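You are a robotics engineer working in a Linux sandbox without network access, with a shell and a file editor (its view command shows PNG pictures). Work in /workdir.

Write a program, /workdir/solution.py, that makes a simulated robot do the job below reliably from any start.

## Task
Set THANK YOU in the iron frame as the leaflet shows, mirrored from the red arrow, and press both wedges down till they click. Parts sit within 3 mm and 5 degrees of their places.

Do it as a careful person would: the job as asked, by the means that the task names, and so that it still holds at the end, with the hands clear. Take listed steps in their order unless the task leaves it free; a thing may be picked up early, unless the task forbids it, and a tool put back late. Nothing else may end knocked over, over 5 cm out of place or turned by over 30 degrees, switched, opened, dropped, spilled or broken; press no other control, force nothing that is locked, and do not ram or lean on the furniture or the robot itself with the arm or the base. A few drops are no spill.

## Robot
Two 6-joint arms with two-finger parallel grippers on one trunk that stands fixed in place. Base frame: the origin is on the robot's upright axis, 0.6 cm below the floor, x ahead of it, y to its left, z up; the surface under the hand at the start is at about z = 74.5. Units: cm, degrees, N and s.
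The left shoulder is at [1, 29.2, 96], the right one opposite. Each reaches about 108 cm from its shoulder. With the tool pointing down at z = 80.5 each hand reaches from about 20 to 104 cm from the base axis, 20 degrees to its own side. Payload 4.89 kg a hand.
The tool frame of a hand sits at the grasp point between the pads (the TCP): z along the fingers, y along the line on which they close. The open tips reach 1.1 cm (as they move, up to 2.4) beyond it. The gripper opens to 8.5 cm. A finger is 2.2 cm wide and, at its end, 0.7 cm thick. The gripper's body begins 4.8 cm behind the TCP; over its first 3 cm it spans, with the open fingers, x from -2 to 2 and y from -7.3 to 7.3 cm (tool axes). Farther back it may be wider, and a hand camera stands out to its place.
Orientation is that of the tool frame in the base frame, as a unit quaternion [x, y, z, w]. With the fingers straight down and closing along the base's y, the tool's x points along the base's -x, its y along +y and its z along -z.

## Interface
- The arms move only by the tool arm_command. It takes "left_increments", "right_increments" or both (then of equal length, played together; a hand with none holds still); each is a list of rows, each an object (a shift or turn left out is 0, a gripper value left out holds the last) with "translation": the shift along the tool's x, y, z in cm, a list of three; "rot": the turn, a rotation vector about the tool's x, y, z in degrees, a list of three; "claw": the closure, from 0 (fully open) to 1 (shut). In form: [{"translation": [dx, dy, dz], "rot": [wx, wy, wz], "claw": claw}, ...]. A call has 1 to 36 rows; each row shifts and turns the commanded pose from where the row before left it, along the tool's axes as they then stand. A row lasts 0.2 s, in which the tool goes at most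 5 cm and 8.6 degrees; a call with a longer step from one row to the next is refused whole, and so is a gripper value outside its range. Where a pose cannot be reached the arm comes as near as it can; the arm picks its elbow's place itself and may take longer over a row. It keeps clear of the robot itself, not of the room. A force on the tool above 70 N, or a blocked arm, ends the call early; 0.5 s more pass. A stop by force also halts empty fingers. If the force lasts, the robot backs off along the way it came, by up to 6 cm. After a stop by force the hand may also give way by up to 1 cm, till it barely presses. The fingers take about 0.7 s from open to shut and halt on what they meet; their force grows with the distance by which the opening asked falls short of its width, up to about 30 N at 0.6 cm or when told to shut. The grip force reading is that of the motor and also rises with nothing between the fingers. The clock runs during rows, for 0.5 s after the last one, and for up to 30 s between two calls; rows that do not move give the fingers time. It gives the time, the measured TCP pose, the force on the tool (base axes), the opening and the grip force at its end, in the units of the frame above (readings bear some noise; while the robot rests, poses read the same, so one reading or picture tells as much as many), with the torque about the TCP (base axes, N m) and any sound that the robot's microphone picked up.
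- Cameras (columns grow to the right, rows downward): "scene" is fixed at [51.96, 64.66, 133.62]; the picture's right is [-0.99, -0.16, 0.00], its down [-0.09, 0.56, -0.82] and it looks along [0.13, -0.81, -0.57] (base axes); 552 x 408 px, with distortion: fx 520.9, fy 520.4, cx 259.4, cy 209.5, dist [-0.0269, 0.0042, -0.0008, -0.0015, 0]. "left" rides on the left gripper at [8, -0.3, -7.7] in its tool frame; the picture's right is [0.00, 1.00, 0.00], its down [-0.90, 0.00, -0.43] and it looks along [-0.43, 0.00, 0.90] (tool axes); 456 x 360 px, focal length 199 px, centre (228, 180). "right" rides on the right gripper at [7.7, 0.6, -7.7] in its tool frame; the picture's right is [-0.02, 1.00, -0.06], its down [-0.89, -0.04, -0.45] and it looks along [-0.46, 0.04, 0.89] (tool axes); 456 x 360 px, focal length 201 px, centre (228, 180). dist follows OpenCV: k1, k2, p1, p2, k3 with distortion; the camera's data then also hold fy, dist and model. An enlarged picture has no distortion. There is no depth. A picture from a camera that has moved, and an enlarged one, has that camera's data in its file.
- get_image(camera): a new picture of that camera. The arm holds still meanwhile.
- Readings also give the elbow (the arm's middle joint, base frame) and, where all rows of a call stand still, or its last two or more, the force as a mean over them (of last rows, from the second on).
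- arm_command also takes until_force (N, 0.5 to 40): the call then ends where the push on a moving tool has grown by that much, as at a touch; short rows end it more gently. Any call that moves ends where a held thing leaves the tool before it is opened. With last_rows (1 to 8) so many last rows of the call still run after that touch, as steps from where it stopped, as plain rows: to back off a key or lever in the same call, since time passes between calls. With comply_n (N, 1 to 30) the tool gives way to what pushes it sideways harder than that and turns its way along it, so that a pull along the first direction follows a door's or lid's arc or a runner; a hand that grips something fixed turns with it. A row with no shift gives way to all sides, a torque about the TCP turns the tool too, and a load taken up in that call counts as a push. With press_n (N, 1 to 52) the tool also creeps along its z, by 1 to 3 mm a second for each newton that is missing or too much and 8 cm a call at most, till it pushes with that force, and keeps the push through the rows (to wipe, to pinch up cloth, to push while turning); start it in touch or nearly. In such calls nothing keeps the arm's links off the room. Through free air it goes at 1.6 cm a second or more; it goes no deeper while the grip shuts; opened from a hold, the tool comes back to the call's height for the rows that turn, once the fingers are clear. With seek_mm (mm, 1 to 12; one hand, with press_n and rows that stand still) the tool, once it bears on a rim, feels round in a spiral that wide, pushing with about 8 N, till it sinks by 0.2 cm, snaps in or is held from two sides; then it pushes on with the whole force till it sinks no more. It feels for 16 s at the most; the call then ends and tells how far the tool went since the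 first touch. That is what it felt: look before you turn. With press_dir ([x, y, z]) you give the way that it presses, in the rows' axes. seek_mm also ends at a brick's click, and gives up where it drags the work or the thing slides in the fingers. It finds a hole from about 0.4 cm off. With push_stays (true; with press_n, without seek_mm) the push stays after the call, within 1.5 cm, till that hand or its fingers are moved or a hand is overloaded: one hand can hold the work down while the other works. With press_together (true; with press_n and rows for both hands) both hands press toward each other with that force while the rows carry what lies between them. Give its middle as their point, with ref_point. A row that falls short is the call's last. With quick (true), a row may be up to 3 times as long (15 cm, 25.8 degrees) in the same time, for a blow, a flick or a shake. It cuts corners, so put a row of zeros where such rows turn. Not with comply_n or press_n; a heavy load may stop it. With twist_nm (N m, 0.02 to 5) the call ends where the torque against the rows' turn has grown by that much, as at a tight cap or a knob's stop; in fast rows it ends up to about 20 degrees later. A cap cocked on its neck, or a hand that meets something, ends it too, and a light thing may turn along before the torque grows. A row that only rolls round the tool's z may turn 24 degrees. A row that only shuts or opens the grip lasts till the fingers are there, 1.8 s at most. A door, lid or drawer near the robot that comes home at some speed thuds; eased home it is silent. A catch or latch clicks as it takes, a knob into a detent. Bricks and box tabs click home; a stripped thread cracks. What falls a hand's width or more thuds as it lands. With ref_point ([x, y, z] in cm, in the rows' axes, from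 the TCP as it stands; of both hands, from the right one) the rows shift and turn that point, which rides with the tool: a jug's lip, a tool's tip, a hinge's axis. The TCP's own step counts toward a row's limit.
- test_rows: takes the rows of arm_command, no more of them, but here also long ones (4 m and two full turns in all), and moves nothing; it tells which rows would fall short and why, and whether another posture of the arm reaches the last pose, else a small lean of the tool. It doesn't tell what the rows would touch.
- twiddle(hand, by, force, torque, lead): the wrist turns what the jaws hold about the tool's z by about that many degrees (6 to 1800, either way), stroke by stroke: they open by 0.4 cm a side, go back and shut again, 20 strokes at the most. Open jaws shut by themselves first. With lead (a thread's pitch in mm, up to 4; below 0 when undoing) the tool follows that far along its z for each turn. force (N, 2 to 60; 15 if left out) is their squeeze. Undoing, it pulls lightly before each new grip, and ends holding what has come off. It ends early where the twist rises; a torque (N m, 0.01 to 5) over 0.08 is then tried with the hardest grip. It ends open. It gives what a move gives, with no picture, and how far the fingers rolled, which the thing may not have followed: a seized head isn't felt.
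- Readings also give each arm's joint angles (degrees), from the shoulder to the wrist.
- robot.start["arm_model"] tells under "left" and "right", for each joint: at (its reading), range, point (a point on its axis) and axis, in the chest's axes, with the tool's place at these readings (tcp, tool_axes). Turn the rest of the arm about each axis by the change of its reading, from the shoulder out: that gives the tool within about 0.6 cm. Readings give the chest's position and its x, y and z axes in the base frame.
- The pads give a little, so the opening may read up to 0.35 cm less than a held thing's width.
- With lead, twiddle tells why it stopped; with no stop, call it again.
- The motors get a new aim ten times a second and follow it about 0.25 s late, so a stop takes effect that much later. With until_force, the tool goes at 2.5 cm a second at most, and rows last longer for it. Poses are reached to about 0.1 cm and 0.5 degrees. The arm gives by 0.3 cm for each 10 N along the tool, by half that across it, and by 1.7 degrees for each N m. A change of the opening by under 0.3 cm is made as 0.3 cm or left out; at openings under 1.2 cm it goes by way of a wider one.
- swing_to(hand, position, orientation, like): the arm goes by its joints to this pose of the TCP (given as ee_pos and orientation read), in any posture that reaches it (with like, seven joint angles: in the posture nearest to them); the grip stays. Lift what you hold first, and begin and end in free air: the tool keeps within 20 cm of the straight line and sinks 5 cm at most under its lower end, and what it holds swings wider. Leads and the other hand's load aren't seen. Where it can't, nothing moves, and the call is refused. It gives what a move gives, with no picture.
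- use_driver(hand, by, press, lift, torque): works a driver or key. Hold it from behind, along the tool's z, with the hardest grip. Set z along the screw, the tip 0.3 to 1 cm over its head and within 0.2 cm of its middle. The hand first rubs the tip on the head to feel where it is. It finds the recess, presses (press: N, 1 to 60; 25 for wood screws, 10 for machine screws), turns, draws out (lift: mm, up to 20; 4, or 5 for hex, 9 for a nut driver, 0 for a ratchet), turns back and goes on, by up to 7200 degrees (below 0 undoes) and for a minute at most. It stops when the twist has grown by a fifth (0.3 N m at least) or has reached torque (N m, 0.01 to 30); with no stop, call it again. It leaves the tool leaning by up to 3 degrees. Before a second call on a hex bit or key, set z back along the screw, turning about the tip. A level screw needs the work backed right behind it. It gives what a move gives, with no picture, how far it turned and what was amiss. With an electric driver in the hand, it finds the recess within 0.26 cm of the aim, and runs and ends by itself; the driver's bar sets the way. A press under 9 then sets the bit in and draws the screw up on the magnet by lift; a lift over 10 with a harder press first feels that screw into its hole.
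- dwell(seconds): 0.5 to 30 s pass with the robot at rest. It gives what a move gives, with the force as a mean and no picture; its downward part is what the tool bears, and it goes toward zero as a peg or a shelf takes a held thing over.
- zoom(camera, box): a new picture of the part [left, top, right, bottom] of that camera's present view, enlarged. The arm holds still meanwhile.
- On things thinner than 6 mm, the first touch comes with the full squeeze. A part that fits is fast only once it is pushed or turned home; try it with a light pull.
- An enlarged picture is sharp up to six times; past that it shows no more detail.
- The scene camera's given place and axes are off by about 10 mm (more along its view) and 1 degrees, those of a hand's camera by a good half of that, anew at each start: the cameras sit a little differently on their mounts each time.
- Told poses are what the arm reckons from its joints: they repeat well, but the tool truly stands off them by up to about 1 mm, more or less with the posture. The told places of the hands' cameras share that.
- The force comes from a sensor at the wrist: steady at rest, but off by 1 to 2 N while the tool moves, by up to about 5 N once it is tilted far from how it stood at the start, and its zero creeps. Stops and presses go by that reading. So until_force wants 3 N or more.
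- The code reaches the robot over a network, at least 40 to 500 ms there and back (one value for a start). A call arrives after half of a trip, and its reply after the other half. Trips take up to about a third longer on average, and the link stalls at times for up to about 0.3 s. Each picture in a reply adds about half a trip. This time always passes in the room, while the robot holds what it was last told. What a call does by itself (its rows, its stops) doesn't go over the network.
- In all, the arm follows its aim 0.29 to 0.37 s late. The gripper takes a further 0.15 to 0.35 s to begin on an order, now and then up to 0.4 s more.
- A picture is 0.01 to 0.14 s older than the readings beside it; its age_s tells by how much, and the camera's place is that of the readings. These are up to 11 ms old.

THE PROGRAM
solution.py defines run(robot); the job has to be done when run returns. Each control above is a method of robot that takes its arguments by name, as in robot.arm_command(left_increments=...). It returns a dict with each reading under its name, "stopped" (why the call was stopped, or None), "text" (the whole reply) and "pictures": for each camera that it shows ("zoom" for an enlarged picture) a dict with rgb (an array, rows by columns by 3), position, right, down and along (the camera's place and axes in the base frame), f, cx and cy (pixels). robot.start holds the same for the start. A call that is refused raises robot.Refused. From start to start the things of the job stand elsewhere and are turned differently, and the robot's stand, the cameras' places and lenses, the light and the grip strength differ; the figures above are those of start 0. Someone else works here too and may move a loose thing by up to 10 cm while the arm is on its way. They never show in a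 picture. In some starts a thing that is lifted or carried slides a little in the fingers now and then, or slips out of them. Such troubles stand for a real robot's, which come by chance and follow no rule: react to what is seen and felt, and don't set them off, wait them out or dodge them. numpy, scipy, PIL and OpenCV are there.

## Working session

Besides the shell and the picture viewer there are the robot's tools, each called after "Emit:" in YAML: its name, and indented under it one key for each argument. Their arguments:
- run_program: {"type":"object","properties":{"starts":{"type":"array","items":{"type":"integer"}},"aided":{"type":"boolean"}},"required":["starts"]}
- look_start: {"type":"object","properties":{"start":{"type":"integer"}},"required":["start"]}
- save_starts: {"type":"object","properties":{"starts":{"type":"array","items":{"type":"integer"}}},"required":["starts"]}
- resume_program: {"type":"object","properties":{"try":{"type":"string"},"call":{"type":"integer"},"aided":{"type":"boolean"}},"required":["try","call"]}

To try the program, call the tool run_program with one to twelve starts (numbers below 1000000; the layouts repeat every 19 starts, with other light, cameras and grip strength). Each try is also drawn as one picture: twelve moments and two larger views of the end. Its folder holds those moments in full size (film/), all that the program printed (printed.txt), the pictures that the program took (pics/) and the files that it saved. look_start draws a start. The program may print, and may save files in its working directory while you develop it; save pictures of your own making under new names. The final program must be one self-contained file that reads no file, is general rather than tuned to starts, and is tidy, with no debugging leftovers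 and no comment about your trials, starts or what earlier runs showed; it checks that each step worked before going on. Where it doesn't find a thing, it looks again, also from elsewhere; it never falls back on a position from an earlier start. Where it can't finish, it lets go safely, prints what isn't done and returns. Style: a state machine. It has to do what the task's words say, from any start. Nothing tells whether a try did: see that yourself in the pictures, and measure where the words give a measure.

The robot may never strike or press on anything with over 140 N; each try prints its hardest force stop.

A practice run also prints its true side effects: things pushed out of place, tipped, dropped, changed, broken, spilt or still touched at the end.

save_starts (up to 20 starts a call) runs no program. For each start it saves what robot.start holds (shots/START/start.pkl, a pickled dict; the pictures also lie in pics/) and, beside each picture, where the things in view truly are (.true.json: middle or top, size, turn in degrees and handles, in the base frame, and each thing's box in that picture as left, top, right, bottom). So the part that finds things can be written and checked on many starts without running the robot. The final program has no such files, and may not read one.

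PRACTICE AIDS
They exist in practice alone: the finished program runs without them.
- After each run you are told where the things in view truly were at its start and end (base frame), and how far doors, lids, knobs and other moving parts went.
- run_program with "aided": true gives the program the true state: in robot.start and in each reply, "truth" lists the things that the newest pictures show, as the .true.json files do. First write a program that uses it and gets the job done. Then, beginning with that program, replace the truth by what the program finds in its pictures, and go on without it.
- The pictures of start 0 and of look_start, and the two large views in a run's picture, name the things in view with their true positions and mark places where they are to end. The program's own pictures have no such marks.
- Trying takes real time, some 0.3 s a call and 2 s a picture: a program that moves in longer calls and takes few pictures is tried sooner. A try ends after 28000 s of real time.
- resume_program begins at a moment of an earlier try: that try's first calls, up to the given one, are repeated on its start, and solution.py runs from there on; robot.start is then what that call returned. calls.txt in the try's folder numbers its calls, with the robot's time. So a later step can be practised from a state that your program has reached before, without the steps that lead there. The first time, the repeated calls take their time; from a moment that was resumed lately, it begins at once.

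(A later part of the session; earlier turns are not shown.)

```bash
cd /workdir && cat dev/src/6_job.py; cat dev/debug.py build.sh
```

```text
# ------------------------------------------------------------------------------------------------
# The job

TABLE_Z = 74.5                    # roughly; only the first search for the frame goes by it
TOUCH = 4.0                       # force that counts as a touch
PRESS_FORCES = (15.0, 25.0, 33.0, 40.0, 46.0, 52.0, 57.0, 61.0)
ENTRY_OFFSETS = (0.0, 0.0, 0.06, -0.06, 0.12, -0.12)  # across the channel, from try to try
WEDGE_PROUD = 0.6                 # how high a wedge may stand before it is pressed
MOST_TRIES, MOST_SETBACKS = 12, 30
SIDES_TO_LOOK_FROM = ((-45, -15), (45, -15), (0, 5), (-120, -20), (120, -20), (0, -35), (160, -25), (-85, 0), (85, 0))


def patch(pose, half_x, half_y):
    return Box(pose, np.array([half_x, half_y, 0.0]))


class Job:
    """The state machine. Each state is a method that returns the next one, or None at the end."""

    def __init__(self, robot):
        self.arms = [Arm(robot, "right"), Arm(robot, "left")]
        self.bench = Bench(self.arms)
        self.plan = None
        self.holding = False
        self.doubt = None       # a place where things are not as they were thought to be
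        self.proofread = False  # whether the frame was inspected since its last change
        self.pressed = set()    # the wedges' slots that need no more pressing
        self.tries = Counter()

    def run(self):
        state = self.find_frame
        while state:
            try:
                state = state()
            except Setback as setback:
                print(f"Setback in {state.__name__}: {setback}")
                if state == self.finish:
                    return
                state = self.finish if self.exhausted("setbacks", MOST_SETBACKS + 3) else self.recover

    def exhausted(self, what, most):
        self.tries[what] += 1
        return self.tries[what] > most

    # -- Moving and looking

    def held(self):
        return self.plan.part.moved(self.arm.tool @ inverse(self.plan.grasp)) if self.holding else None

    def travel(self, goal, gap=None):
        route = self.bench.route(self.arm, goal, self.held())
        if route is None:
            raise Setback(f"the {self.arm.side} hand has no clear way")
        self.arm.move(*route, gap=gap)

    def use(self, arm):
        """Makes this arm the working one (None: neither), and rests the other."""
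        for other in sorted(self.arms, key=lambda other: other is not self.arm):
            if other is not arm and length(other.position - other.rest[:3, 3]) > 1.0:
                self.arm = other
                self.travel(other.rest)
        self.arm = arm or self.arm

    def arm_for(self, point):
        if self.holding:
            return self.arm
        return min(self.arms, key=lambda arm: length(point - arm.base) - 10.0 * (arm is self.arm))

    def look_from(self, area, distance, yaw, pitch, aside=0.0):
        """A view of the area, or None if the hand cannot get there; `yaw` counts from the frame's y axis."""
        frame = self.bench.frame
        target = area.pose[:3, 3] + aside * frame.pose[:3, 0]
        tool = self.arm.vantage(target, distance, bearing(frame.pose[:3, 1]) + yaw, pitch)
        route = self.bench.route(self.arm, tool, self.held())
        if route is None:
            return None
        self.arm.move(*route, gap=None if self.holding else FULL_GAP)
        return self.arm.look(area).without([self.held().box().corners()] if self.holding else [])

    def views_of(self, area, distance, pitch, spread=35.0):
        self.use(self.arm_for(area.pose[:3, 3]))
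        views = (self.look_from(area, distance, yaw, pitch) for yaw in (-spread, spread, 0.0))
        views = list(itertools.islice(filter(None, views), 2))
        if len(views) < 2:
            raise Setback("there is no place to look from")
        return views

    def track_frame(self, views, search=True):
        """Measures where the frame is now; with `search`, also if it was moved far."""
        bench, last = self.bench, self.bench.frame

        def fitted(guess):
            parts = bench.loose + [guess.seat(slot) for slot in bench.filled] + [self.held()] * self.holding
            covers = [part.box().corners() for part in parts]
            return fit(guess, [view.without(covers) for view in views], FAR_REACHES, RESTING_POSE)

        frame = fitted(last)
        if search and frame.quality < 0.85:
            yaws = bearing(last.pose[:3, 0]) + np.arange(-60.0, 61.0, 4.0)
            moved = fitted(match_frame(views[0], last.position, 13.0, yaws, [last.scale]))
            frame = moved if moved.quality > frame.quality + 0.08 else frame
        if frame.quality < 0.6:
            raise Setback("the frame is not where it was")
        bench.frame = frame

    def measure_grasp(self, view):
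        """Measures how the part sits between the fingers now."""
        tool, part = self.arm.tool, self.held()
        if abs(self.arm.gap - self.plan.width) > 0.4:
            raise Setback(f"the {part.kind} has slipped")
        rated, others = {}, self.bench.others()
        slides = itertools.product((0.0, -20.0, 20.0), (0.0, -0.6, 0.6), (0.0, 0.6), [SLID_POSE])
        for pitch, x, z, freedom in [(0.0, 0.0, 0.0, HELD_POSE), *slides]:
            guess = part.moved(placed(turn(*tool[:3, 1] * pitch) @ part.pose, part.position + tool[:3, :3] @ (x, 0.0, z)))
            found = fit(guess, [self.bench.isolated(view, guess, others)], FAR_REACHES, freedom, tool[:3, :3])
            rated[found] = mismatch(found, self.bench.isolated(view, found, others))
            if rated[found] < GOOD_MATCH and found.quality > 0.75:
                break
        found = min(rated, key=rated.get)
        if rated[found] > FAIR_MATCH:
            raise Setback(f"the part in the hand does not look like the {part.kind}")
        self.plan = self.plan._replace(grasp=inverse(found.pose) @ tool)

    def identify(self, point):
        """Looks at a spot from more and more sides, until it is clear which part lies there, and how."""
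        bench, scale = self.bench, self.bench.frame.scale
        planes = grounds(bench.board, bench.frame, point)
        missing = set(WIDTHS) - {WEDGE} - {part.kind for part in bench.others()}
        guesses = [*resting_guesses(WIDTHS, UPRIGHT, planes, scale),
                   *resting_guesses([WEDGE], SIDEWAYS + UPSIDE_DOWN, planes, scale)]
        toppled = list(resting_guesses(sorted(missing), SIDEWAYS + UPSIDE_DOWN, planes, scale))
        self.use(self.arm_for(point))
        views, part, wrong = [], None, 1.0
        for view in filter(None, (self.look_from(patch(shift(point), 4.5, 4.5), 26.0, *side) for side in SIDES_TO_LOOK_FROM)):
            views.append(view)
            if len(views) < 2:
                continue
            part, wrong, lead = bench.recognise(views, point, guesses)
            if wrong > GOOD_MATCH and toppled:
                guesses, toppled = guesses + toppled, []
                part, wrong, lead = bench.recognise(views, point, guesses)
            if (wrong < GOOD_MATCH and lead > CLEAR_LEAD) or wrong > 2 * FAIR_MATCH or len(views) == 5:
                break
        return part if wrong < FAIR_MATCH else None

    def take_stock(self, views, area):
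        """Brings the list of loose parts up to date within the area."""
        bench = self.bench
        views = [view.without([bench.leaflet.corners()[1::2]]) for view in views]
        spots = Spots(views, area, bench.board, bench.frame)
        bench.loose = [part for part in bench.loose if not spots.lacks(part)]
        blanks = []
        while True:
            covers = [part.box().grown(0.4).corners() for part in bench.others()]
            spots = Spots([view.without(covers) for view in views], area, bench.board, bench.frame)
            points = [point for point in spots.middles() if all(length(point - blank) > 2.5 for blank in blanks)]
            if not points:
                return
            point = min(points, key=lambda point: length(point - self.arm.base))
            if part := self.identify(point):
                bench.loose.append(part)
            else:
                blanks.append(point)

    def over_board(self, point):
        """The board's axes at the height of the parts' middles, over this point."""
        board = self.bench.board
        return placed(board.pose, np.append(point[:2], board.pose[2, 3] + 1.6))

    def has_clicked(self, slot):
        seat = self.bench.frame.seat(slot).position
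        return any(length((place - seat)[:2]) < 2.5 for arm in self.arms for place in arm.clicks)

    def let_go(self, play):
        """Opens the fingers a little and draws the hand back."""
        self.arm.open_to(self.arm.gap + play)
        self.holding = False
        self.arm.move(self.arm.aim @ shift(-UP * HOVER), step=1.5)

    # -- States

    def find_frame(self):
        for arm, x, y in ((self.arms[0], 48, -12), (self.arms[1], 48, 12), (self.arms[0], 40, -40), (self.arms[1], 40, 40)):
            self.use(arm)
            arm.move(hand_pose([x, y, 113.0], 0.0, 5.0), gap=FULL_GAP)
            ahead = np.array([x + 17.0, y, TABLE_Z + 2.0])
            guess = match_frame(arm.look(patch(shift(ahead), 30.0, 55.0)), ahead, (25.0, 42.0), range(0, 180, 6), [1.0])
            if guess.quality < 0.3:
                continue
            arm.move(arm.vantage(guess.position, 40.0, arm.heading(guess.position), 5.0))
            view = arm.look(patch(guess.pose, 14.0, 10.5))
            frame = fit_frame_afresh(view, guess)
            self.bench.frame = turned_to_arrow(view, frame) if frame.quality > 0.5 else None
            if self.bench.frame:
                return self.calibrate
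        raise Setback("the frame with its red arrow is not to be seen")

    def calibrate(self):
        """Views of the frame from several places tell its size and how each camera sits on its hand."""
        bench = self.bench
        for index, arm in enumerate(sorted(self.arms, key=lambda arm: length(arm.base - bench.frame.position))):
            self.use(arm)
            arm.offset, sightings = np.eye(4), []
            for station in ((42, 0, -10), (24, 0, -15, 11), (24, 0, -15, -11), (30, -85, 0), (22, 0, 20), (22, 85, 0)):
                view = self.look_from(patch(bench.frame.pose, 12.5, 8.5), *station)
                frame = fit_frame_afresh(view, bench.frame)
                if frame.quality > 0.7:
                    sightings.append((view, frame))
            if len(sightings) < 5:
                raise Setback("the frame is not where it was")
            arm.offset, bench.frame, misses = solve_hand_eye(sightings, scale_known=index > 0)
            if misses.max() > 0.4:
                raise Setback("the views of the frame disagree")
            arm.white = np.median([iron_colour(*sighting) for sighting in sightings], axis=0)
        return self.survey

    def survey(self):
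        bench = self.bench
        areas = [patch(bench.frame.pose @ shift([x, 0.0, 0.0]), 19.0, 22.0) for x in (-27.0, 0.0, 27.0)]
        near, middle, far = areas[::-1 if self.arm.side == "right" else 1]
        views = self.views_of(near, 40.0, -8.0) + self.views_of(middle, 40.0, -8.0)
        behind = patch(bench.frame.pose @ shift([0.0, 24.0, 9.0]) @ turn(x=90.0 - LEAFLET_LEAN), 34.0, 18.0)
        leaflet_views = self.views_of(behind, 42.0, -30.0, spread=20.0)
        views += self.views_of(far, 40.0, -8.0)
        self.track_frame(self.views_of(patch(bench.frame.pose, 22.0, 18.0), 36.0, -8.0))
        bench.board = find_board(views, bench.frame)
        bench.leaflet = bench.board and find_leaflet(leaflet_views, bench.board)
        if bench.leaflet is None:
            raise Setback("the board or the leaflet is not to be seen")
        self.take_stock(views, patch(self.over_board(bench.board.pose[:3, 3]), *bench.board.half[:2] + 4.0))
        return self.choose

    def choose(self):
        """Decides on the next step, in the leaflet's order."""
        bench = self.bench
        if any(slot.kind == WEDGE and slot not in self.pressed for slot in bench.filled):
            return self.press
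        slot = next((slot for slot in SLOTS if slot not in bench.filled), None)
        if not self.proofread and (slot is None or (slot.kind == WEDGE and not self.pressed)):
            return self.inspect
        if slot is None:
            return self.finish
        for part in bench.loose:
            if bench.is_seated(part, slot, WEDGE_PROUD * (slot.kind == WEDGE)):
                bench.forget(part)
                bench.filled.append(slot)
                return self.choose
        if self.exhausted(slot, MOST_TRIES) or self.tries["setbacks"] > MOST_SETBACKS:
            return self.finish
        parts = [part for part in bench.loose if part.kind == slot.kind]
        if not parts:
            return self.search
        self.plan = bench.next_move(parts, slot)
        if self.plan is None:
            self.doubt = parts[0].position
            raise Setback(f"there is no way to take the {slot.kind}")
        return self.pick

    def search(self):
        """Looks over the board and its surroundings until the next part turns up."""
        bench = self.bench
        kind = next(slot.kind for slot in SLOTS if slot not in bench.filled)
        if self.exhausted(("search", kind), 3):
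            return self.finish
        if self.tries["search", kind] > 1:
            bench.loose = []
        for x, y in itertools.product((-1.0, 0.0, 1.0), (-0.9, 0.9)):
            middle = self.over_board(carry(bench.board.pose, bench.board.half * (x, y, 0.0)))
            self.take_stock(self.views_of(patch(middle, 23.0, 21.0), 42.0, -12.0), patch(middle, 19.0, 16.0))
            if self.tries["search", kind] == 1 and any(part.kind == kind for part in bench.loose):
                break
        return self.choose

    def pick(self):
        bench, (_, arm, known, grasp, width, _, _) = self.bench, self.plan
        self.use(arm)
        self.doubt = known.position
        self.travel(known.pose @ grasp @ shift(-UP * HOVER), gap=width + PICK_PLAY)
        part = bench.confirm(known, [arm.look(patch(shift(known.position), 4.0, 4.0))])
        if part is None or length(part.position - known.position) > 0.6:
            raise Setback(f"the {known.kind} does not lie as it did")
        tool = part.pose @ grasp
        arm.move(tool @ shift(-UP * 2.6), step=1.5)
        if arm.feel(tool[:3, 3] - arm.position, TOUCH + 1.0, step=0.25) and length(tool[:3, 3] - arm.position) > 0.3:
            raise Setback(f"the fingers met something beside the {part.kind}")
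        arm.open_to(0.0)
        if abs(arm.gap - width) > 0.35:
            raise Setback(f"the fingers did not close on the {part.kind} as expected")
        bench.forget(known)
        self.plan, self.holding = self.plan._replace(part=part, grasp=inverse(part.pose) @ arm.tool), True
        arm.move(bench.carried(part) @ grasp, step=1.5)
        return self.bring if self.plan.slot else self.set_down
< truncated lines 296-319 >
...):
        return self.bench.carried(self.plan.part.moved(self.seat())) @ self.plan.grasp

    def bring(self):
        """Carries the part to an end of its row, and sees there how it is held and how the frame lies."""
        bench, arm = self.bench, self.arm
        along, tool = bench.frame.pose[:3, 0], self.over_seat()
        end = -(FRAME_HALF[0] + 0.7) * np.sign(along @ tool[:3, 0])
        self.travel(arm.within_reach(shift(along * (end - self.plan.slot.x) * bench.frame.scale) @ tool))
        self.doubt = self.seat()[:3, 3]
        self.measure_grasp(arm.look(self.held().box().grown(0.7)))
        self.track_frame([arm.look(patch(bench.frame.pose, 13.0, 9.0))])
        if np.isinf(bench.grasp_costs(self.plan.part, self.seat(), only(self.plan), in_frame=True)[self.arms.index(arm), 0]):
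            raise Setback(f"the {self.plan.part.kind} cannot be put in as it is held")
        return self.insert

    def insert(self):
        """Lowers the part into its channel, short of its neighbour, and slides it up to that."""
        bench, arm, slot = self.bench, self.arm, self.plan.slot
        depth = CHANNEL_DEPTH * bench.frame.scale
        short, clear = (0.12, 0.9) if slot.kind == WEDGE else (0.55, 0.35)
        aside = ENTRY_OFFSETS[self.tries["insert", slot] % len(ENTRY_OFFSETS)]
        self.tries["insert", slot] += 1
        self.proofread = False

        def entry():
            return shift(bench.frame.pose[:3, :3] @ (-short, aside, depth + clear)) @ self.seat() @ self.plan.grasp

        def height():
            return self.held().position[2] - bench.frame.position[2]

        arm.move(self.over_seat(), shift(UP * 1.6) @ entry())
        drop = bench.drop_heights((self.seat() @ self.plan.grasp)[None], self.plan.width)[0]
        if not arm.feel(-UP * 1.6, 2 * TOUCH, step=0.4):
            self.track_frame([arm.look(Box(self.held().pose, np.array([5.0, 5.0, 1.3])))], search=False)
            arm.settle(entry())
            arm.feel(-UP * (height() - drop), TOUCH, step=0.1)
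        if height() > depth - 0.2:
            if aside == ENTRY_OFFSETS[-1]:
                raise Setback(f"the {slot.kind} does not enter its channel")
            arm.move(shift(UP * 1.6) @ entry(), self.over_seat(), step=1.5)
            return self.bring
        along = bench.frame.pose[:3, 0]
        arm.feel(along * (along @ (self.seat()[:3, 3] - self.held().position) + PLAY), TOUCH + 1.0, step=0.1)
        if height() > drop + 0.2:
            arm.feel(-UP * (height() - drop), TOUCH, step=0.1)
        self.let_go(RELEASE_PLAY)
        return self.check_seat

    def check_seat(self):
        bench, slot = self.bench, self.plan.slot
        seat = bench.frame.seat(slot)
        view, proud = self.arm.look(patch(seat.pose, 4.5, 4.0)), WEDGE_PROUD * (slot.kind == WEDGE)
        parts = (bench.confirm(seat.moved(shift(UP * rise) @ seat.pose), [view]) for rise in sorted({0.0, proud}))
        if not any(part and bench.is_seated(part, slot, proud) for part in parts):
            raise Setback(f"the {slot.kind} does not seem to sit in its place")
        bench.filled.append(slot)
        self.doubt = None
        return self.choose

    def press(self):
        """Presses a wedge home with the shut fingers, harder and harder until it clicks."""
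        bench = self.bench
        slot = next(slot for slot in bench.filled if slot.kind == WEDGE and slot not in self.pressed)
        if self.exhausted(("press", slot), 3):
            self.pressed.add(slot)
            return self.choose
        self.use(self.arm_for(bench.frame.seat(slot).position))
        arm, self.doubt, self.proofread = self.arm, bench.frame.seat(slot).position, False

        def over_wedge(rise):
            point = bench.frame.seat(slot).world([-0.45, 0.0, 1.1]) + UP * (tip_reach(0.0) + rise)
            tools = [hand_pose(point, bearing(bench.frame.pose[:3, 0]) + yaw) for yaw in (0, 180)]
            return max(tools, key=lambda tool: tool[:3, 0] @ arm.tool[:3, 0])

        self.travel(over_wedge(4.0), gap=0.0)
        self.track_frame([arm.look(patch(bench.frame.pose, 13.0, 9.0))])
        arm.move(over_wedge(4.0), over_wedge(WEDGE_PROUD + 0.6), step=2.0)
        if not arm.feel(-UP * (WEDGE_PROUD + 1.1), TOUCH):
            raise Setback("the fingers find no wedge to press")
        touch = arm.aim
        for force in PRESS_FORCES:
            arm.push(force)
            if self.has_clicked(slot):
                self.pressed.add(slot)
                break
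        arm.move(touch, over_wedge(5.0), step=1.0)
        if slot not in self.pressed:
            raise Setback("the wedge did not click")
        return self.choose

    def inspect(self):
        """Checks all that is in the frame; what is amiss, and all after it in its row, counts as loose again."""
        bench = self.bench

        def sits(slot, views):
            part = bench.confirm(bench.frame.seat(slot), views)
            return part and bench.is_seated(part, slot)

        self.track_frame(views := self.views_of(patch(bench.frame.pose, 11.5, 8.0), 30.0, -8.0))
        for slot in bench.filled:
            seat = bench.frame.seat(slot)
            if sits(slot, views) or sits(slot, self.views_of(patch(seat.pose, 4.5, 4.5), 24.0, -15.0, spread=70.0)):
                continue
            undone = [other for other in bench.filled if other.y == slot.y and other.x <= slot.x]
            bench.filled = [other for other in bench.filled if other not in undone]
            if self.pressed.intersection(undone):
                return self.finish
            bench.loose += map(bench.frame.seat, undone)
            self.doubt = seat.position
            raise Setback(f"the {slot.kind} does not seem to sit in its place")
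        self.proofread = True
        return self.choose

    def recover(self):
        """Gets the hand clear, looks again where something went wrong, and frees the hand."""
        bench, arm = self.bench, self.arm
        arm.aim = arm.tool
        if bench.leaflet is None:
            return self.finish if self.exhausted("starts", 3) else self.find_frame
        places = [] if self.doubt is None else [self.doubt]
        if self.holding:
            arm.command([arm.aim] * 4)
            if arm.gap < 1.0:
                places.append(self.held().position)
                self.holding = False
        self.get_clear()
        self.track_frame(self.views_of(patch(bench.frame.pose, 22.0, 18.0), 36.0, -8.0))
        for place, part in itertools.product(places, bench.loose):
            in_frame = bench.frame.box().plan_distance(part.position) < 0
            if length((part.position - place)[:2]) < (SAME_PLACE if in_frame else 5.0):
                bench.forget(part)
        for place in places:
            middle = self.over_board(place)
            self.take_stock(self.views_of(patch(middle, 18.0, 18.0), 38.0, -12.0), patch(middle, 13.0, 13.0))
        self.doubt = None
        if not self.holding:
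            return self.choose
        self.plan = self.plan._replace(width=arm.gap)
        plan = bench.plan_set_down(self.plan)
        if plan is None:
            return self.finish
        self.plan = plan
        return self.set_down

    def get_clear(self):
        """Lifts the hand out from among the parts, letting go of whatever it was not meant to hold."""
        arm = self.arm
        rise = self.bench.frame.position[2] + 7.0 - arm.position[2]
        if rise > 2.0 and not self.holding:
            arm.open_to(arm.gap + RELEASE_PLAY * (arm.claw == 1.0))
            arm.move(arm.aim @ shift(-UP * 2.0), step=1.0)
        if rise > 0.0:
            arm.move(arm.within_reach(shift(UP * rise) @ arm.aim), step=1.5)

    def finish(self):
        """Tells what is done, lets go of anything that is still held, and takes the hands away."""
        undone = [f"the {slot.kind} is not in its place" for slot in SLOTS if slot not in self.bench.filled]
        undone += ["a wedge has not clicked" for slot in self.bench.filled if slot.kind == WEDGE and not self.has_clicked(slot)]
        print("Not done: " + "; ".join(undone) if undone else "THANK YOU is set, and both wedges have clicked.")
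        if self.holding:
            self.arm.feel(-UP * (self.held().position[2] - self.bench.board.pose[2, 3]), TOUCH, step=0.3)
            self.let_go(PICK_PLAY)
        if self.bench.leaflet is not None:
            self.get_clear()
        self.use(None)


def run(robot):
    Job(robot).run()


# ---- development instrumentation
import pickle, sys, time, os, traceback
MOST_SETBACKS = 7
np.set_printoptions(suppress=True, linewidth=200, precision=2)
_LOG = []; CASES = []
def log(*a):
    _LOG[0].write(' '.join(('%.3f' % x if isinstance(x, (float, np.floating)) else str(x)) for x in a) + '\n'); _LOG[0].flush()
class Recorder:
    def __init__(s, robot): s.r, s.Refused, s.start, s.calls, s.t, s.pics = robot, robot.Refused, robot.start, [], 0, 0
    def __getattr__(s, n):
        def f(**k):
            try: r = getattr(s.r, n)(**k)
            except s.Refused as e: s.calls.append((n, k, str(e))); raise
            s.t = r.get('t', s.t); s.pics += n == 'zoom'
            s.calls.append((n, k, {**r, 'pictures': {c: {a: b for a, b in p.items() if a != 'rgb'} for c, p in r['pictures'].items()}}))
            extra = {a: b for a, b in r.items() if not a.startswith(('left', 'right', 'chest')) and a not in ('t', 'text', 'pictures', 'truth') and 'joints allow' not in a and b}
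            if 'press_n' in k: h = 'left' if 'left_increments' in k else 'right'; log('      press', k['press_n'], r[h + '_ee_pos'], r[h + '_wrist_force'])
            if time.process_time() > 900: raise RuntimeError('too long')
            if extra and 'as much as was asked' not in str(extra): log('      #%d' % len(s.calls), str(extra)[:110])
            return r
        return f
def instrument(job, rec):
    G = globals()
    def wrap(obj, name, after=None, before=None):
        orig = obj[name] if isinstance(obj, dict) else getattr(obj, name)
        def f(*a, **k):
            if before: before(*a, **k)
            r = orig(*a, **k)
            if after: after(r, *a, **k)
            return r
        f.__name__ = name
        if isinstance(obj, dict): obj[name] = f
        else: setattr(obj, name, f)
    for n in 'find_frame calibrate survey search pick set_down bring insert check_seat press inspect recover finish'.split():
        def b(n=n):
            p = job.plan; S['state'] = n
            log('[%s] #%d t=%.0f pic=%d cpu=%.0f' % (n, len(rec.calls), rec.t, rec.pics, time.process_time()), *((p.part.kind, p.arm.side, p.cost, 'slot' if p.slot else 'STOP', p.part.position, p.grasp[:3, 3], turn_vector(inverse(HAND_DOWN) @ p.grasp)) if n == 'pick' else ()))
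        wrap(job, n, before=b)
    def mm(r, part, view):
        c = sys._getframe(2).f_code.co_name
        names = [f.name for f in traceback.extract_stack(limit=9)]
        if 'recognise' in names: c = 'recognise'
        else:
            log('    mismatch', c, part.kind, float(r), 'q', float(part.quality), 'pic', rec.pics, 'in frame', carry(inverse(job.bench.frame.pose), part.position))
        if 'HOOK' in G: G['HOOK'](c, part, view, r, rec.pics)
    wrap(G, 'mismatch', mm)
    wrap(job.bench, 'recognise', lambda r, v, p, g: r[0] and log('    recognise', len(v), r[0].kind, float(r[1]), float(r[2]), r[0].position, 'tilt %.0f' % tilt(r[0].pose), 'pic', rec.pics))
    wrap(G, 'solve_hand_eye', lambda r, *a, **k: log('    handeye', r[0][:3, 3], turn_vector(r[0]), r[1].position, float(bearing(r[1].pose[:3, 0])), float(r[1].scale * 19.5), r[2] * 10))
    S = {}
    wrap(job, 'track_frame', lambda r, *a, **k: log('    frame q', float(job.bench.frame.quality), 'moved', carry(inverse(S['f'].pose), job.bench.frame.position), float(turn_vector(inverse(S['f'].pose) @ job.bench.frame.pose)[2]), 'pic', rec.pics), lambda *a, **k: S.update(f=job.bench.frame))
    def grasp(r, *a, **k):
        a, b = inverse(S['g']), inverse(job.plan.grasp)
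        log('    grasp change', b[:3, 3] - a[:3, 3], turn_vector(b @ inverse(a)), 'gap %.2f/%.2f' % (job.arm.gap, job.plan.width))
    wrap(job, 'measure_grasp', grasp, lambda *a, **k: S.update(g=job.plan.grasp))
    def seated(r, part, slot, *a):
        if part.kind == slot.kind:
            e = min((inverse(t) @ part.pose for t in job.bench.frame.seat(slot).twins()), key=lambda e: -e[0, 0])
            if length(e[:3, 3]) < 3: log('    seated', part.kind, r, e[:3, 3], turn_vector(e))
    wrap(job.bench, 'is_seated', seated)
    for arm in job.arms:
        def rel(arm=arm): return carry(inverse(job.seat()), job.held().position) if job.holding and job.plan.slot else ''
        wrap(arm, 'feel', lambda r, way, *a, arm=arm, rel=rel, **k: log('    feel', r, 'way %.2f went %.2f' % (length(way), length(arm.position - S['p'])), 'F', arm.force, rel()), lambda *a, arm=arm, **k: S.update(p=arm.position.copy()))
        wrap(arm, 'settle', lambda r, goal, arm=arm: log('    settle', len(rec.calls) - S['n'], (inverse(goal) @ arm.tool)[:3, 3], turn_vector(inverse(goal) @ arm.tool)), lambda g: S.update(n=len(rec.calls)))
    def plain(t): return t and (t.kind, t.pose, t.scale)
    def pk(v): return dict(n=S[id(v.rgb)], pose=v.pose, f=v.f, centre=v.centre, white=v.white, seen=np.packbits(v.seen))
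    for arm in job.arms: wrap(arm, 'look', lambda v, box: S.update({id(v.rgb): rec.pics}))
    def case(c, views, **k):
        b = job.bench
        CASES.append(dict(c=c, by=S.get('state'), views=[pk(v) for v in views], frame=plain(b.frame), loose=[plain(p) for p in b.loose], filled=[SLOTS.index(s) for s in b.filled],
                          board=b.board and tuple(b.board), leaflet=b.leaflet and tuple(b.leaflet), tool=job.arm.tool, gap=job.arm.gap, held=plain(job.held()), **k))
    wrap(job, 'track_frame', before=lambda v, **k: case('track', v))
    wrap(job, 'measure_grasp', before=lambda v, *a, **k: case('grasp', [v]))
    wrap(job, 'take_stock', before=lambda v, area: case('stock', v, area=tuple(area)))
    wrap(job.bench, 'confirm', before=lambda p, v: case('confirm', v, part=plain(p)))
    wrap(job.bench, 'recognise', before=lambda v, p, g: case('recognise', v, point=p))
    wrap(G, 'fit_frame_afresh', before=lambda v, g: case('afresh', [v], guess=plain(g)))
    G['print'] = lambda *a: (sys.stdout.write(' '.join(map(str, a))[:150] + '\n'), log('PRINT', *a))
def run(robot, name='log.txt'):
    _LOG[:] = [open(name, 'w')]
    rec = Recorder(robot); job = Job(rec); instrument(job, rec); globals()['JOB'] = job
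    try: job.run()
    finally:
        if name == 'log.txt': pickle.dump((robot.start, rec.calls), open('record.pkl', 'wb')); pickle.dump(CASES, open('cases.pkl', 'wb'))
#!/bin/bash
cd /workdir
cat dev/src/[0-9]*.py > dev/final.py
if [ "$1" = final ]; then cp dev/final.py solution.py; else cat dev/final.py dev/debug.py > solution.py; fi
python3 -m py_compile solution.py && wc -l solution.py; python3 -m pyflakes dev/final.py 2>/dev/null
```

```bash
cd /workdir && ls runs | tail -20; tail -60 runs/014_start5/log.txt; cat tmp/calls.py tmp/ed.py
```

```text
008_start7
008_start9
009_start9
010_start7
010_start9
011_start4
011_start7
012_start4
013_start12
013_start4
013_start7
013_start9
014_start0
014_start1
014_start10
014_start2
014_start3
014_start5
014_start6
014_start8
[recover] #410 t=908 pic=138 cpu=63
    frame q 0.996 moved [ 0.01 -0.01  0.02] -0.018 pic 140
    recognise 2 wedge 0.493 0.010 [ 25.76 -38.48  73.96] tilt 90 pic 144
    recognise 2 wedge 0.044 0.064 [ 34.57 -35.42  73.96] tilt 90 pic 146
    recognise 2 wedge 0.545 0.016 [ 31.45 -24.79  73.96] tilt 90 pic 148
    recognise 2 wedge 0.410 0.033 [ 36.03 -20.46  73.96] tilt 90 pic 150
    recognise 3 wedge 0.457 0.022 [ 36.03 -20.46  73.96] tilt 90 pic 151
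[pick] #440 t=981 pic=151 cpu=73 wedge left 16.348 STOP [ 34.57 -35.42  73.96] [2.16 0.   1.24] [ 0. 60.  0.]
PRINT Setback in pick: the left hand does not get to its pose
[recover] #444 t=997 pic=151 cpu=73
    frame q 0.980 moved [-0.    0.   -0.01] -0.023 pic 153
    recognise 2 wedge 0.689 0.012 [ 18.98 -37.99  73.96] tilt 90 pic 157
    recognise 2 wedge 0.499 0.003 [ 25.72 -38.46  73.95] tilt 90 pic 159
    recognise 2 wedge 0.044 0.069 [ 34.57 -35.42  73.94] tilt 90 pic 161
    recognise 2 wedge 0.453 0.036 [ 33.72 -25.22  73.96] tilt 90 pic 163
    recognise 2 wedge 0.443 0.004 [ 36.45 -19.79  73.96] tilt 90 pic 165
[pick] #475 t=1070 pic=165 cpu=83 wedge left 16.433 STOP [ 34.57 -35.42  73.94] [2.16 0.   1.24] [ 0. 60.  0.]
PRINT Setback in pick: the right hand has no clear way
[recover] #475 t=1070 pic=165 cpu=83
    frame q 0.989 moved [ 0. -0. -0.] 0.015 pic 167
[pick] #479 t=1081 pic=167 cpu=84 wedge left 16.433 STOP [ 34.57 -35.42  73.94] [2.16 0.   1.24] [ 0. 60.  0.]
PRINT Setback in pick: the left hand does not get to its pose
[recover] #483 t=1094 pic=167 cpu=84
    frame q 0.991 moved [-0.    0.01 -0.01] 0.033 pic 169
    recognise 2 wedge 0.689 0.021 [ 18.93 -37.36  73.96] tilt 90 pic 173
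    recognise 2 wedge 0.496 0.023 [ 25.87 -38.75  73.96] tilt 90 pic 175
    recognise 2 wedge 0.502 0.013 [ 27.39 -35.47  73.96] tilt 90 pic 177
    recognise 2 wedge 0.048 0.059 [ 34.57 -35.42  73.96] tilt 90 pic 179
    recognise 2 wedge 0.445 0.061 [ 33.82 -25.03  73.95] tilt 90 pic 181
    recognise 2 wedge 0.425 0.014 [ 36.05 -20.41  73.96] tilt 90 pic 183
    recognise 3 wedge 0.469 0.053 [ 36.04 -20.42  73.96] tilt 90 pic 184
[pick] #520 t=1184 pic=184 cpu=97 wedge left 16.347 STOP [ 34.57 -35.42  73.96] [2.16 0.   1.24] [ 0. 60.  0.]
PRINT Setback in pick: the left hand does not get to its pose
[recover] #524 t=1199 pic=184 cpu=97
    frame q 0.987 moved [-0.   -0.01  0.02] -0.035 pic 186
    recognise 2 wedge 0.689 0.003 [ 18.87 -37.5   73.96] tilt 90 pic 190
    recognise 2 wedge 0.494 0.006 [ 25.82 -38.5   73.94] tilt 90 pic 192
    recognise 2 wedge 0.422 0.093 [ 28.05 -34.78  73.96] tilt 90 pic 194
    recognise 3 wedge 0.438 0.028 [ 27.8  -34.88  73.95] tilt 90 pic 195
    recognise 4 wedge 0.523 0.008 [ 27.82 -35.79  73.97] tilt 90 pic 196
    recognise 2 wedge 0.046 0.068 [ 34.56 -35.41  73.95] tilt 90 pic 198
    recognise 2 wedge 0.504 0.003 [ 32.55 -25.28  73.96] tilt 90 pic 200
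    recognise 2 wedge 0.424 0.012 [ 36.16 -20.28  73.96] tilt 90 pic 202
    recognise 3 wedge 0.456 0.018 [ 36.41 -20.48  73.96] tilt 90 pic 203
[pick] #565 t=1302 pic=203 cpu=115 wedge left 16.370 STOP [ 34.56 -35.41  73.95] [2.16 0.   1.24] [ 0. 60.  0.]
PRINT Setback in pick: the left hand does not get to its pose
[recover] #569 t=1318 pic=203 cpu=115
    frame q 0.976 moved [-0.02  0.02 -0.01] 0.004 pic 205
    recognise 2 wedge 0.484 0.012 [ 25.83 -38.33  73.96] tilt 90 pic 209
    recognise 2 wedge 0.509 0.016 [ 27.9  -35.09  73.96] tilt 90 pic 211
    recognise 2 wedge 0.430 0.002 [ 29.45 -32.69  73.96] tilt 90 pic 213
    recognise 3 wedge 0.394 0.039 [ 29.84 -32.62  73.97] tilt 90 pic 214
    recognise 4 wedge 0.432 0.006 [ 29.65 -32.9   73.96] tilt 90 pic 215
    recognise 5 wedge 0.441 0.013 [ 29.63 -32.97  73.97] tilt 90 pic 216
    recognise 2 wedge 0.034 0.068 [ 34.55 -35.44  73.93] tilt 90 pic 218
    recognise 2 wedge 0.456 0.048 [ 33.52 -24.95  73.96] tilt 90 pic 220
    recognise 2 wedge 0.442 0.006 [ 36.29 -20.    73.96] tilt 90 pic 222
[finish] #610 t=1431 pic=222 cpu=133
PRINT Not done: the wedge is not in its place
PRINT Setback in finish: the right hand has no clear way
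import pickle,sys
st,calls=pickle.load(open(f'/workdir/runs/{sys.argv[1]}/record.pkl','rb'))
for i in range(int(sys.argv[2]),int(sys.argv[3])+1):
    n,k,r=calls[i-1]
    if n!='arm_command': print(i,n); continue
    h='left' if 'left_increments' in k else 'right'; rows=k[h+'_increments']
    print(i,h[0],len(rows),[round(sum(x['translation'][j] for x in rows),2) for j in range(3)],k.get('until_force',''),'t',r['t'],r[h+'_ee_pos'],'F',r[h+'_wrist_force'],r[h+'_ft_torque'],r[h+'_finger_gap'],r.get('heard',''),(r['stopped'] or '')[:18])
import re,sys
def sub(f,a,b,n=1):
    p='/workdir/dev/src/'+f if f[0].isdigit() else '/workdir/dev/'+f
    s=open(p).read()
    assert s.count(a)==n,(f,s.count(a),a[:80])
    open(p,'w').write(s.replace(a,b))
def between(f,a,b,new):
    p='/workdir/dev/src/'+f if f[0].isdigit() else '/workdir/dev/'+f
    s=open(p).read()
    assert s.count(a)==1,(f,s.count(a),a)
    i=s.index(a); j=s.index(b,i+len(a)) if b else len(s)
    open(p,'w').write(s[:i]+new+s[j:])
```

```bash
cd /workdir && sed -n 28,160p dev/src/4_arm.py
```

```text
        return [(x, y, z) for x in (-half_width, half_width) for y in (near, far)]

    finger = [section(1.15, inner + 0.02, inner + 0.8, tip) + section(1.15, inner + 0.02, inner + 0.8, tip - 3.8),
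              section(0.85, inner + 0.5, inner + 1.4, tip - 0.6) + section(1.0, inner + 0.5, inner + 1.9, tip - 3.8),
              section(1.7, inner, inner + 3.9, tip - 4.2) + section(2.1, 0.7, inner + 4.5, -5.5)]
    bodies = [np.array(points) * (1, side, 1) for points in finger for side in (1, -1)]
    return bodies + [np.array(section(2.1, -4.0, 4.0, -4.8) + section(2.1, -4.0, 4.0, -7.0))]


class Arm:
    """One arm with its gripper and its camera."""

    def __init__(self, robot, side):
        self.robot, self.side = robot, side
        self.read(robot.start)
        self.aim, self.claw = self.tool, 0.0
        self.clicks = []  # where the hand was whenever a click was heard
        picture = robot.start["pictures"][side]
        self.lens = picture["f"], np.array([picture["cx"], picture["cy"]]), np.array(picture["rgb"].shape[1::-1])
        self.mount = inverse(self.tool) @ self.told_pose(picture)
        self.offset = np.eye(4)
        self.white = np.ones(3)
        model = robot.start["arm_model"][side]
        points, axis = np.array(model["point"]), np.array(model["axis"][1])
        self.base = points[0] + robot.start["chest position"]
        links = np.diff(points[[1, 3, 4]], axis=0)
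        self.upper_arm, self.forearm = length(links - np.outer(links @ axis, axis))
        self.side_step = (points[6] - points[0]) @ axis
        self.wrist_link = abs((points[6] - points[4]) @ model["axis"][5])
        self.hand_length = abs((model["tcp"] - points[4]) @ model["axis"][6])
        aside = self.base + carry(turn(z=30.0 * np.sign(self.base[1])), [38.0, 0.0, 12.0])
        self.rest = hand_pose(aside, self.heading(aside))

    def read(self, reply):
        self.tool = shift(reply[self.side + "_ee_pos"])
        self.tool[:3, :3] = Rotation.from_quat(reply[self.side + "_orientation"]).as_matrix()
        self.gap = reply[self.side + "_finger_gap"]
        self.force = np.array(reply[self.side + "_wrist_force"])

    @property
    def position(self):
        return self.tool[:3, 3]

    def heading(self, point):
        """The direction in which the arm stretches when its wrist is over this point."""
        away = (np.asarray(point) - self.base)[..., :2]
        sideways = np.arcsin(np.clip(self.side_step / length(away), -1.0, 1.0))
        return bearing(away.T) - np.degrees(sideways)

    def posture(self, tools):
        """For an array of tool poses: the stretch left over (below 0: out of reach), and both wrist joints."""
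        along = tools[:, :3, 2]
        wrist = tools[:, :3, 3] - self.hand_length * along
        heading = np.radians(self.heading(wrist))
        across = np.column_stack([-np.sin(heading), np.cos(heading), np.zeros(len(tools))])
        link = unit(np.cross(along, across))
        joint = wrist - self.wrist_link * link - self.side_step * across
        stretch = length(joint - self.base)
        possible = ((-(tools[:, :3, 0] * link).sum(axis=1) > np.cos(np.radians(165)))
                    & (np.abs((along * across).sum(axis=1)) < 0.95)
                    & (length((wrist - self.base)[:, :2]) > 27.0))
        return np.where(possible, self.upper_arm + self.forearm - 0.5 - stretch, -1.0), wrist, joint

    def path(self, start, goal, step):
        """Poses along a straight line, gentle at both ends, turning the way that the wrist allows."""
        def split(pose):
            axis = np.cross(-UP, pose[:3, 2])
            lean = unit(axis) * np.degrees(np.arctan2(length(axis), -pose[2, 2]))
            heading = self.heading(pose[:3, 3])
            yaw = heading + wrapped(bearing((turn(*-lean) @ pose @ HAND_DOWN)[:3, 0]) - heading)
            return np.concatenate([pose[:3, 3], lean, [yaw]])

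        first = split(start)
        change = split(goal) - first
        steps = max(length(change[:3]) / step, (length(change[3:6]) + abs(change[6])) / 8.3)
        shares = np.ones(max(1, int(np.ceil(steps))))
        if steps > 1:
            shares = np.concatenate([[0.5], shares[1:], [0.5]])
        states = first + np.outer(np.cumsum(shares) / shares.sum(), change)
        return [shift(state[:3]) @ turn(*state[3:6]) @ turn(z=state[6]) @ HAND_DOWN for state in states]

    def command(self, poses, claw=None, **options):
        """One call that leads the commanded pose through `poses`; tells why it stopped early, if it did."""
        rows = []
        for before, after in zip([self.aim] + poses, poses):
            change = inverse(before) @ after
            rows.append({"translation": change[:3, 3].round(4).tolist(), "rot": turn_vector(change).round(4).tolist()})
        if claw is not None:
            rows[0]["claw"] = self.claw = claw
        try:
            reply = self.robot.arm_command(**{self.side + "_increments": rows}, **options)
        except self.robot.Refused as refusal:
            raise Setback(f"a move was refused: {refusal}")
        self.read(reply)
        if any(sound in str(reply.get("heard")) for sound in ("snap", "click")):
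            self.clicks.append(self.position)
        if not reply["stopped"]:
            self.aim = poses[-1]
        elif "row's line" in reply["stopped"]:
            way = unit(poses[-1][:3, 3] - self.aim[:3, 3])
            self.aim = shift(way * (way @ (self.position - self.aim[:3, 3]))) @ self.aim
        else:
            self.aim = self.tool
        return reply["stopped"]

    def move(self, *goals, step=4.5, gap=None):
        """Goes through free air by way of the goals, and makes sure that it arrived."""
        claw = None if gap is None else float(np.clip(1 - gap / FULL_GAP, 0.0, 1.0))
        for _ in range(3):
            poses = [self.aim]
            for goal in goals:
                poses += self.path(poses[-1], goal, step)
            poses = poses[1:] + [goals[-1]]
            for first in range(0, len(poses), 36):
                if stopped := self.command(poses[first:first + 36], claw):
                    raise Setback(stopped)
            error = inverse(self.tool) @ goals[-1]
            if length(error[:3, 3]) < 0.3 and length(turn_vector(error)) < 1.2:
                return
            self.aim, goals = self.tool, goals[-1:]
        raise Setback(f"the {self.side} hand does not get to its pose")

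    def settle(self, goal):
        """Trims the commanded pose until the measured one is at the goal, above all across the pads."""
        for _ in range(5):
            miss, error = goal[:3, 3] - self.position, goal @ inverse(self.tool)
            if abs(miss @ goal[:3, 1]) < 0.02 and length(miss) < 0.12 and length(turn_vector(error)) < 0.4:
                return
            self.command([placed(error @ self.aim, self.aim[:3, 3] + miss)] * 2)

    def feel(self, way, force, step=0.15):
        """Shifts the hand by `way` until it touches something; tells whether it did."""
        count = int(np.clip(np.ceil(length(way) / step), 1, 36))
```

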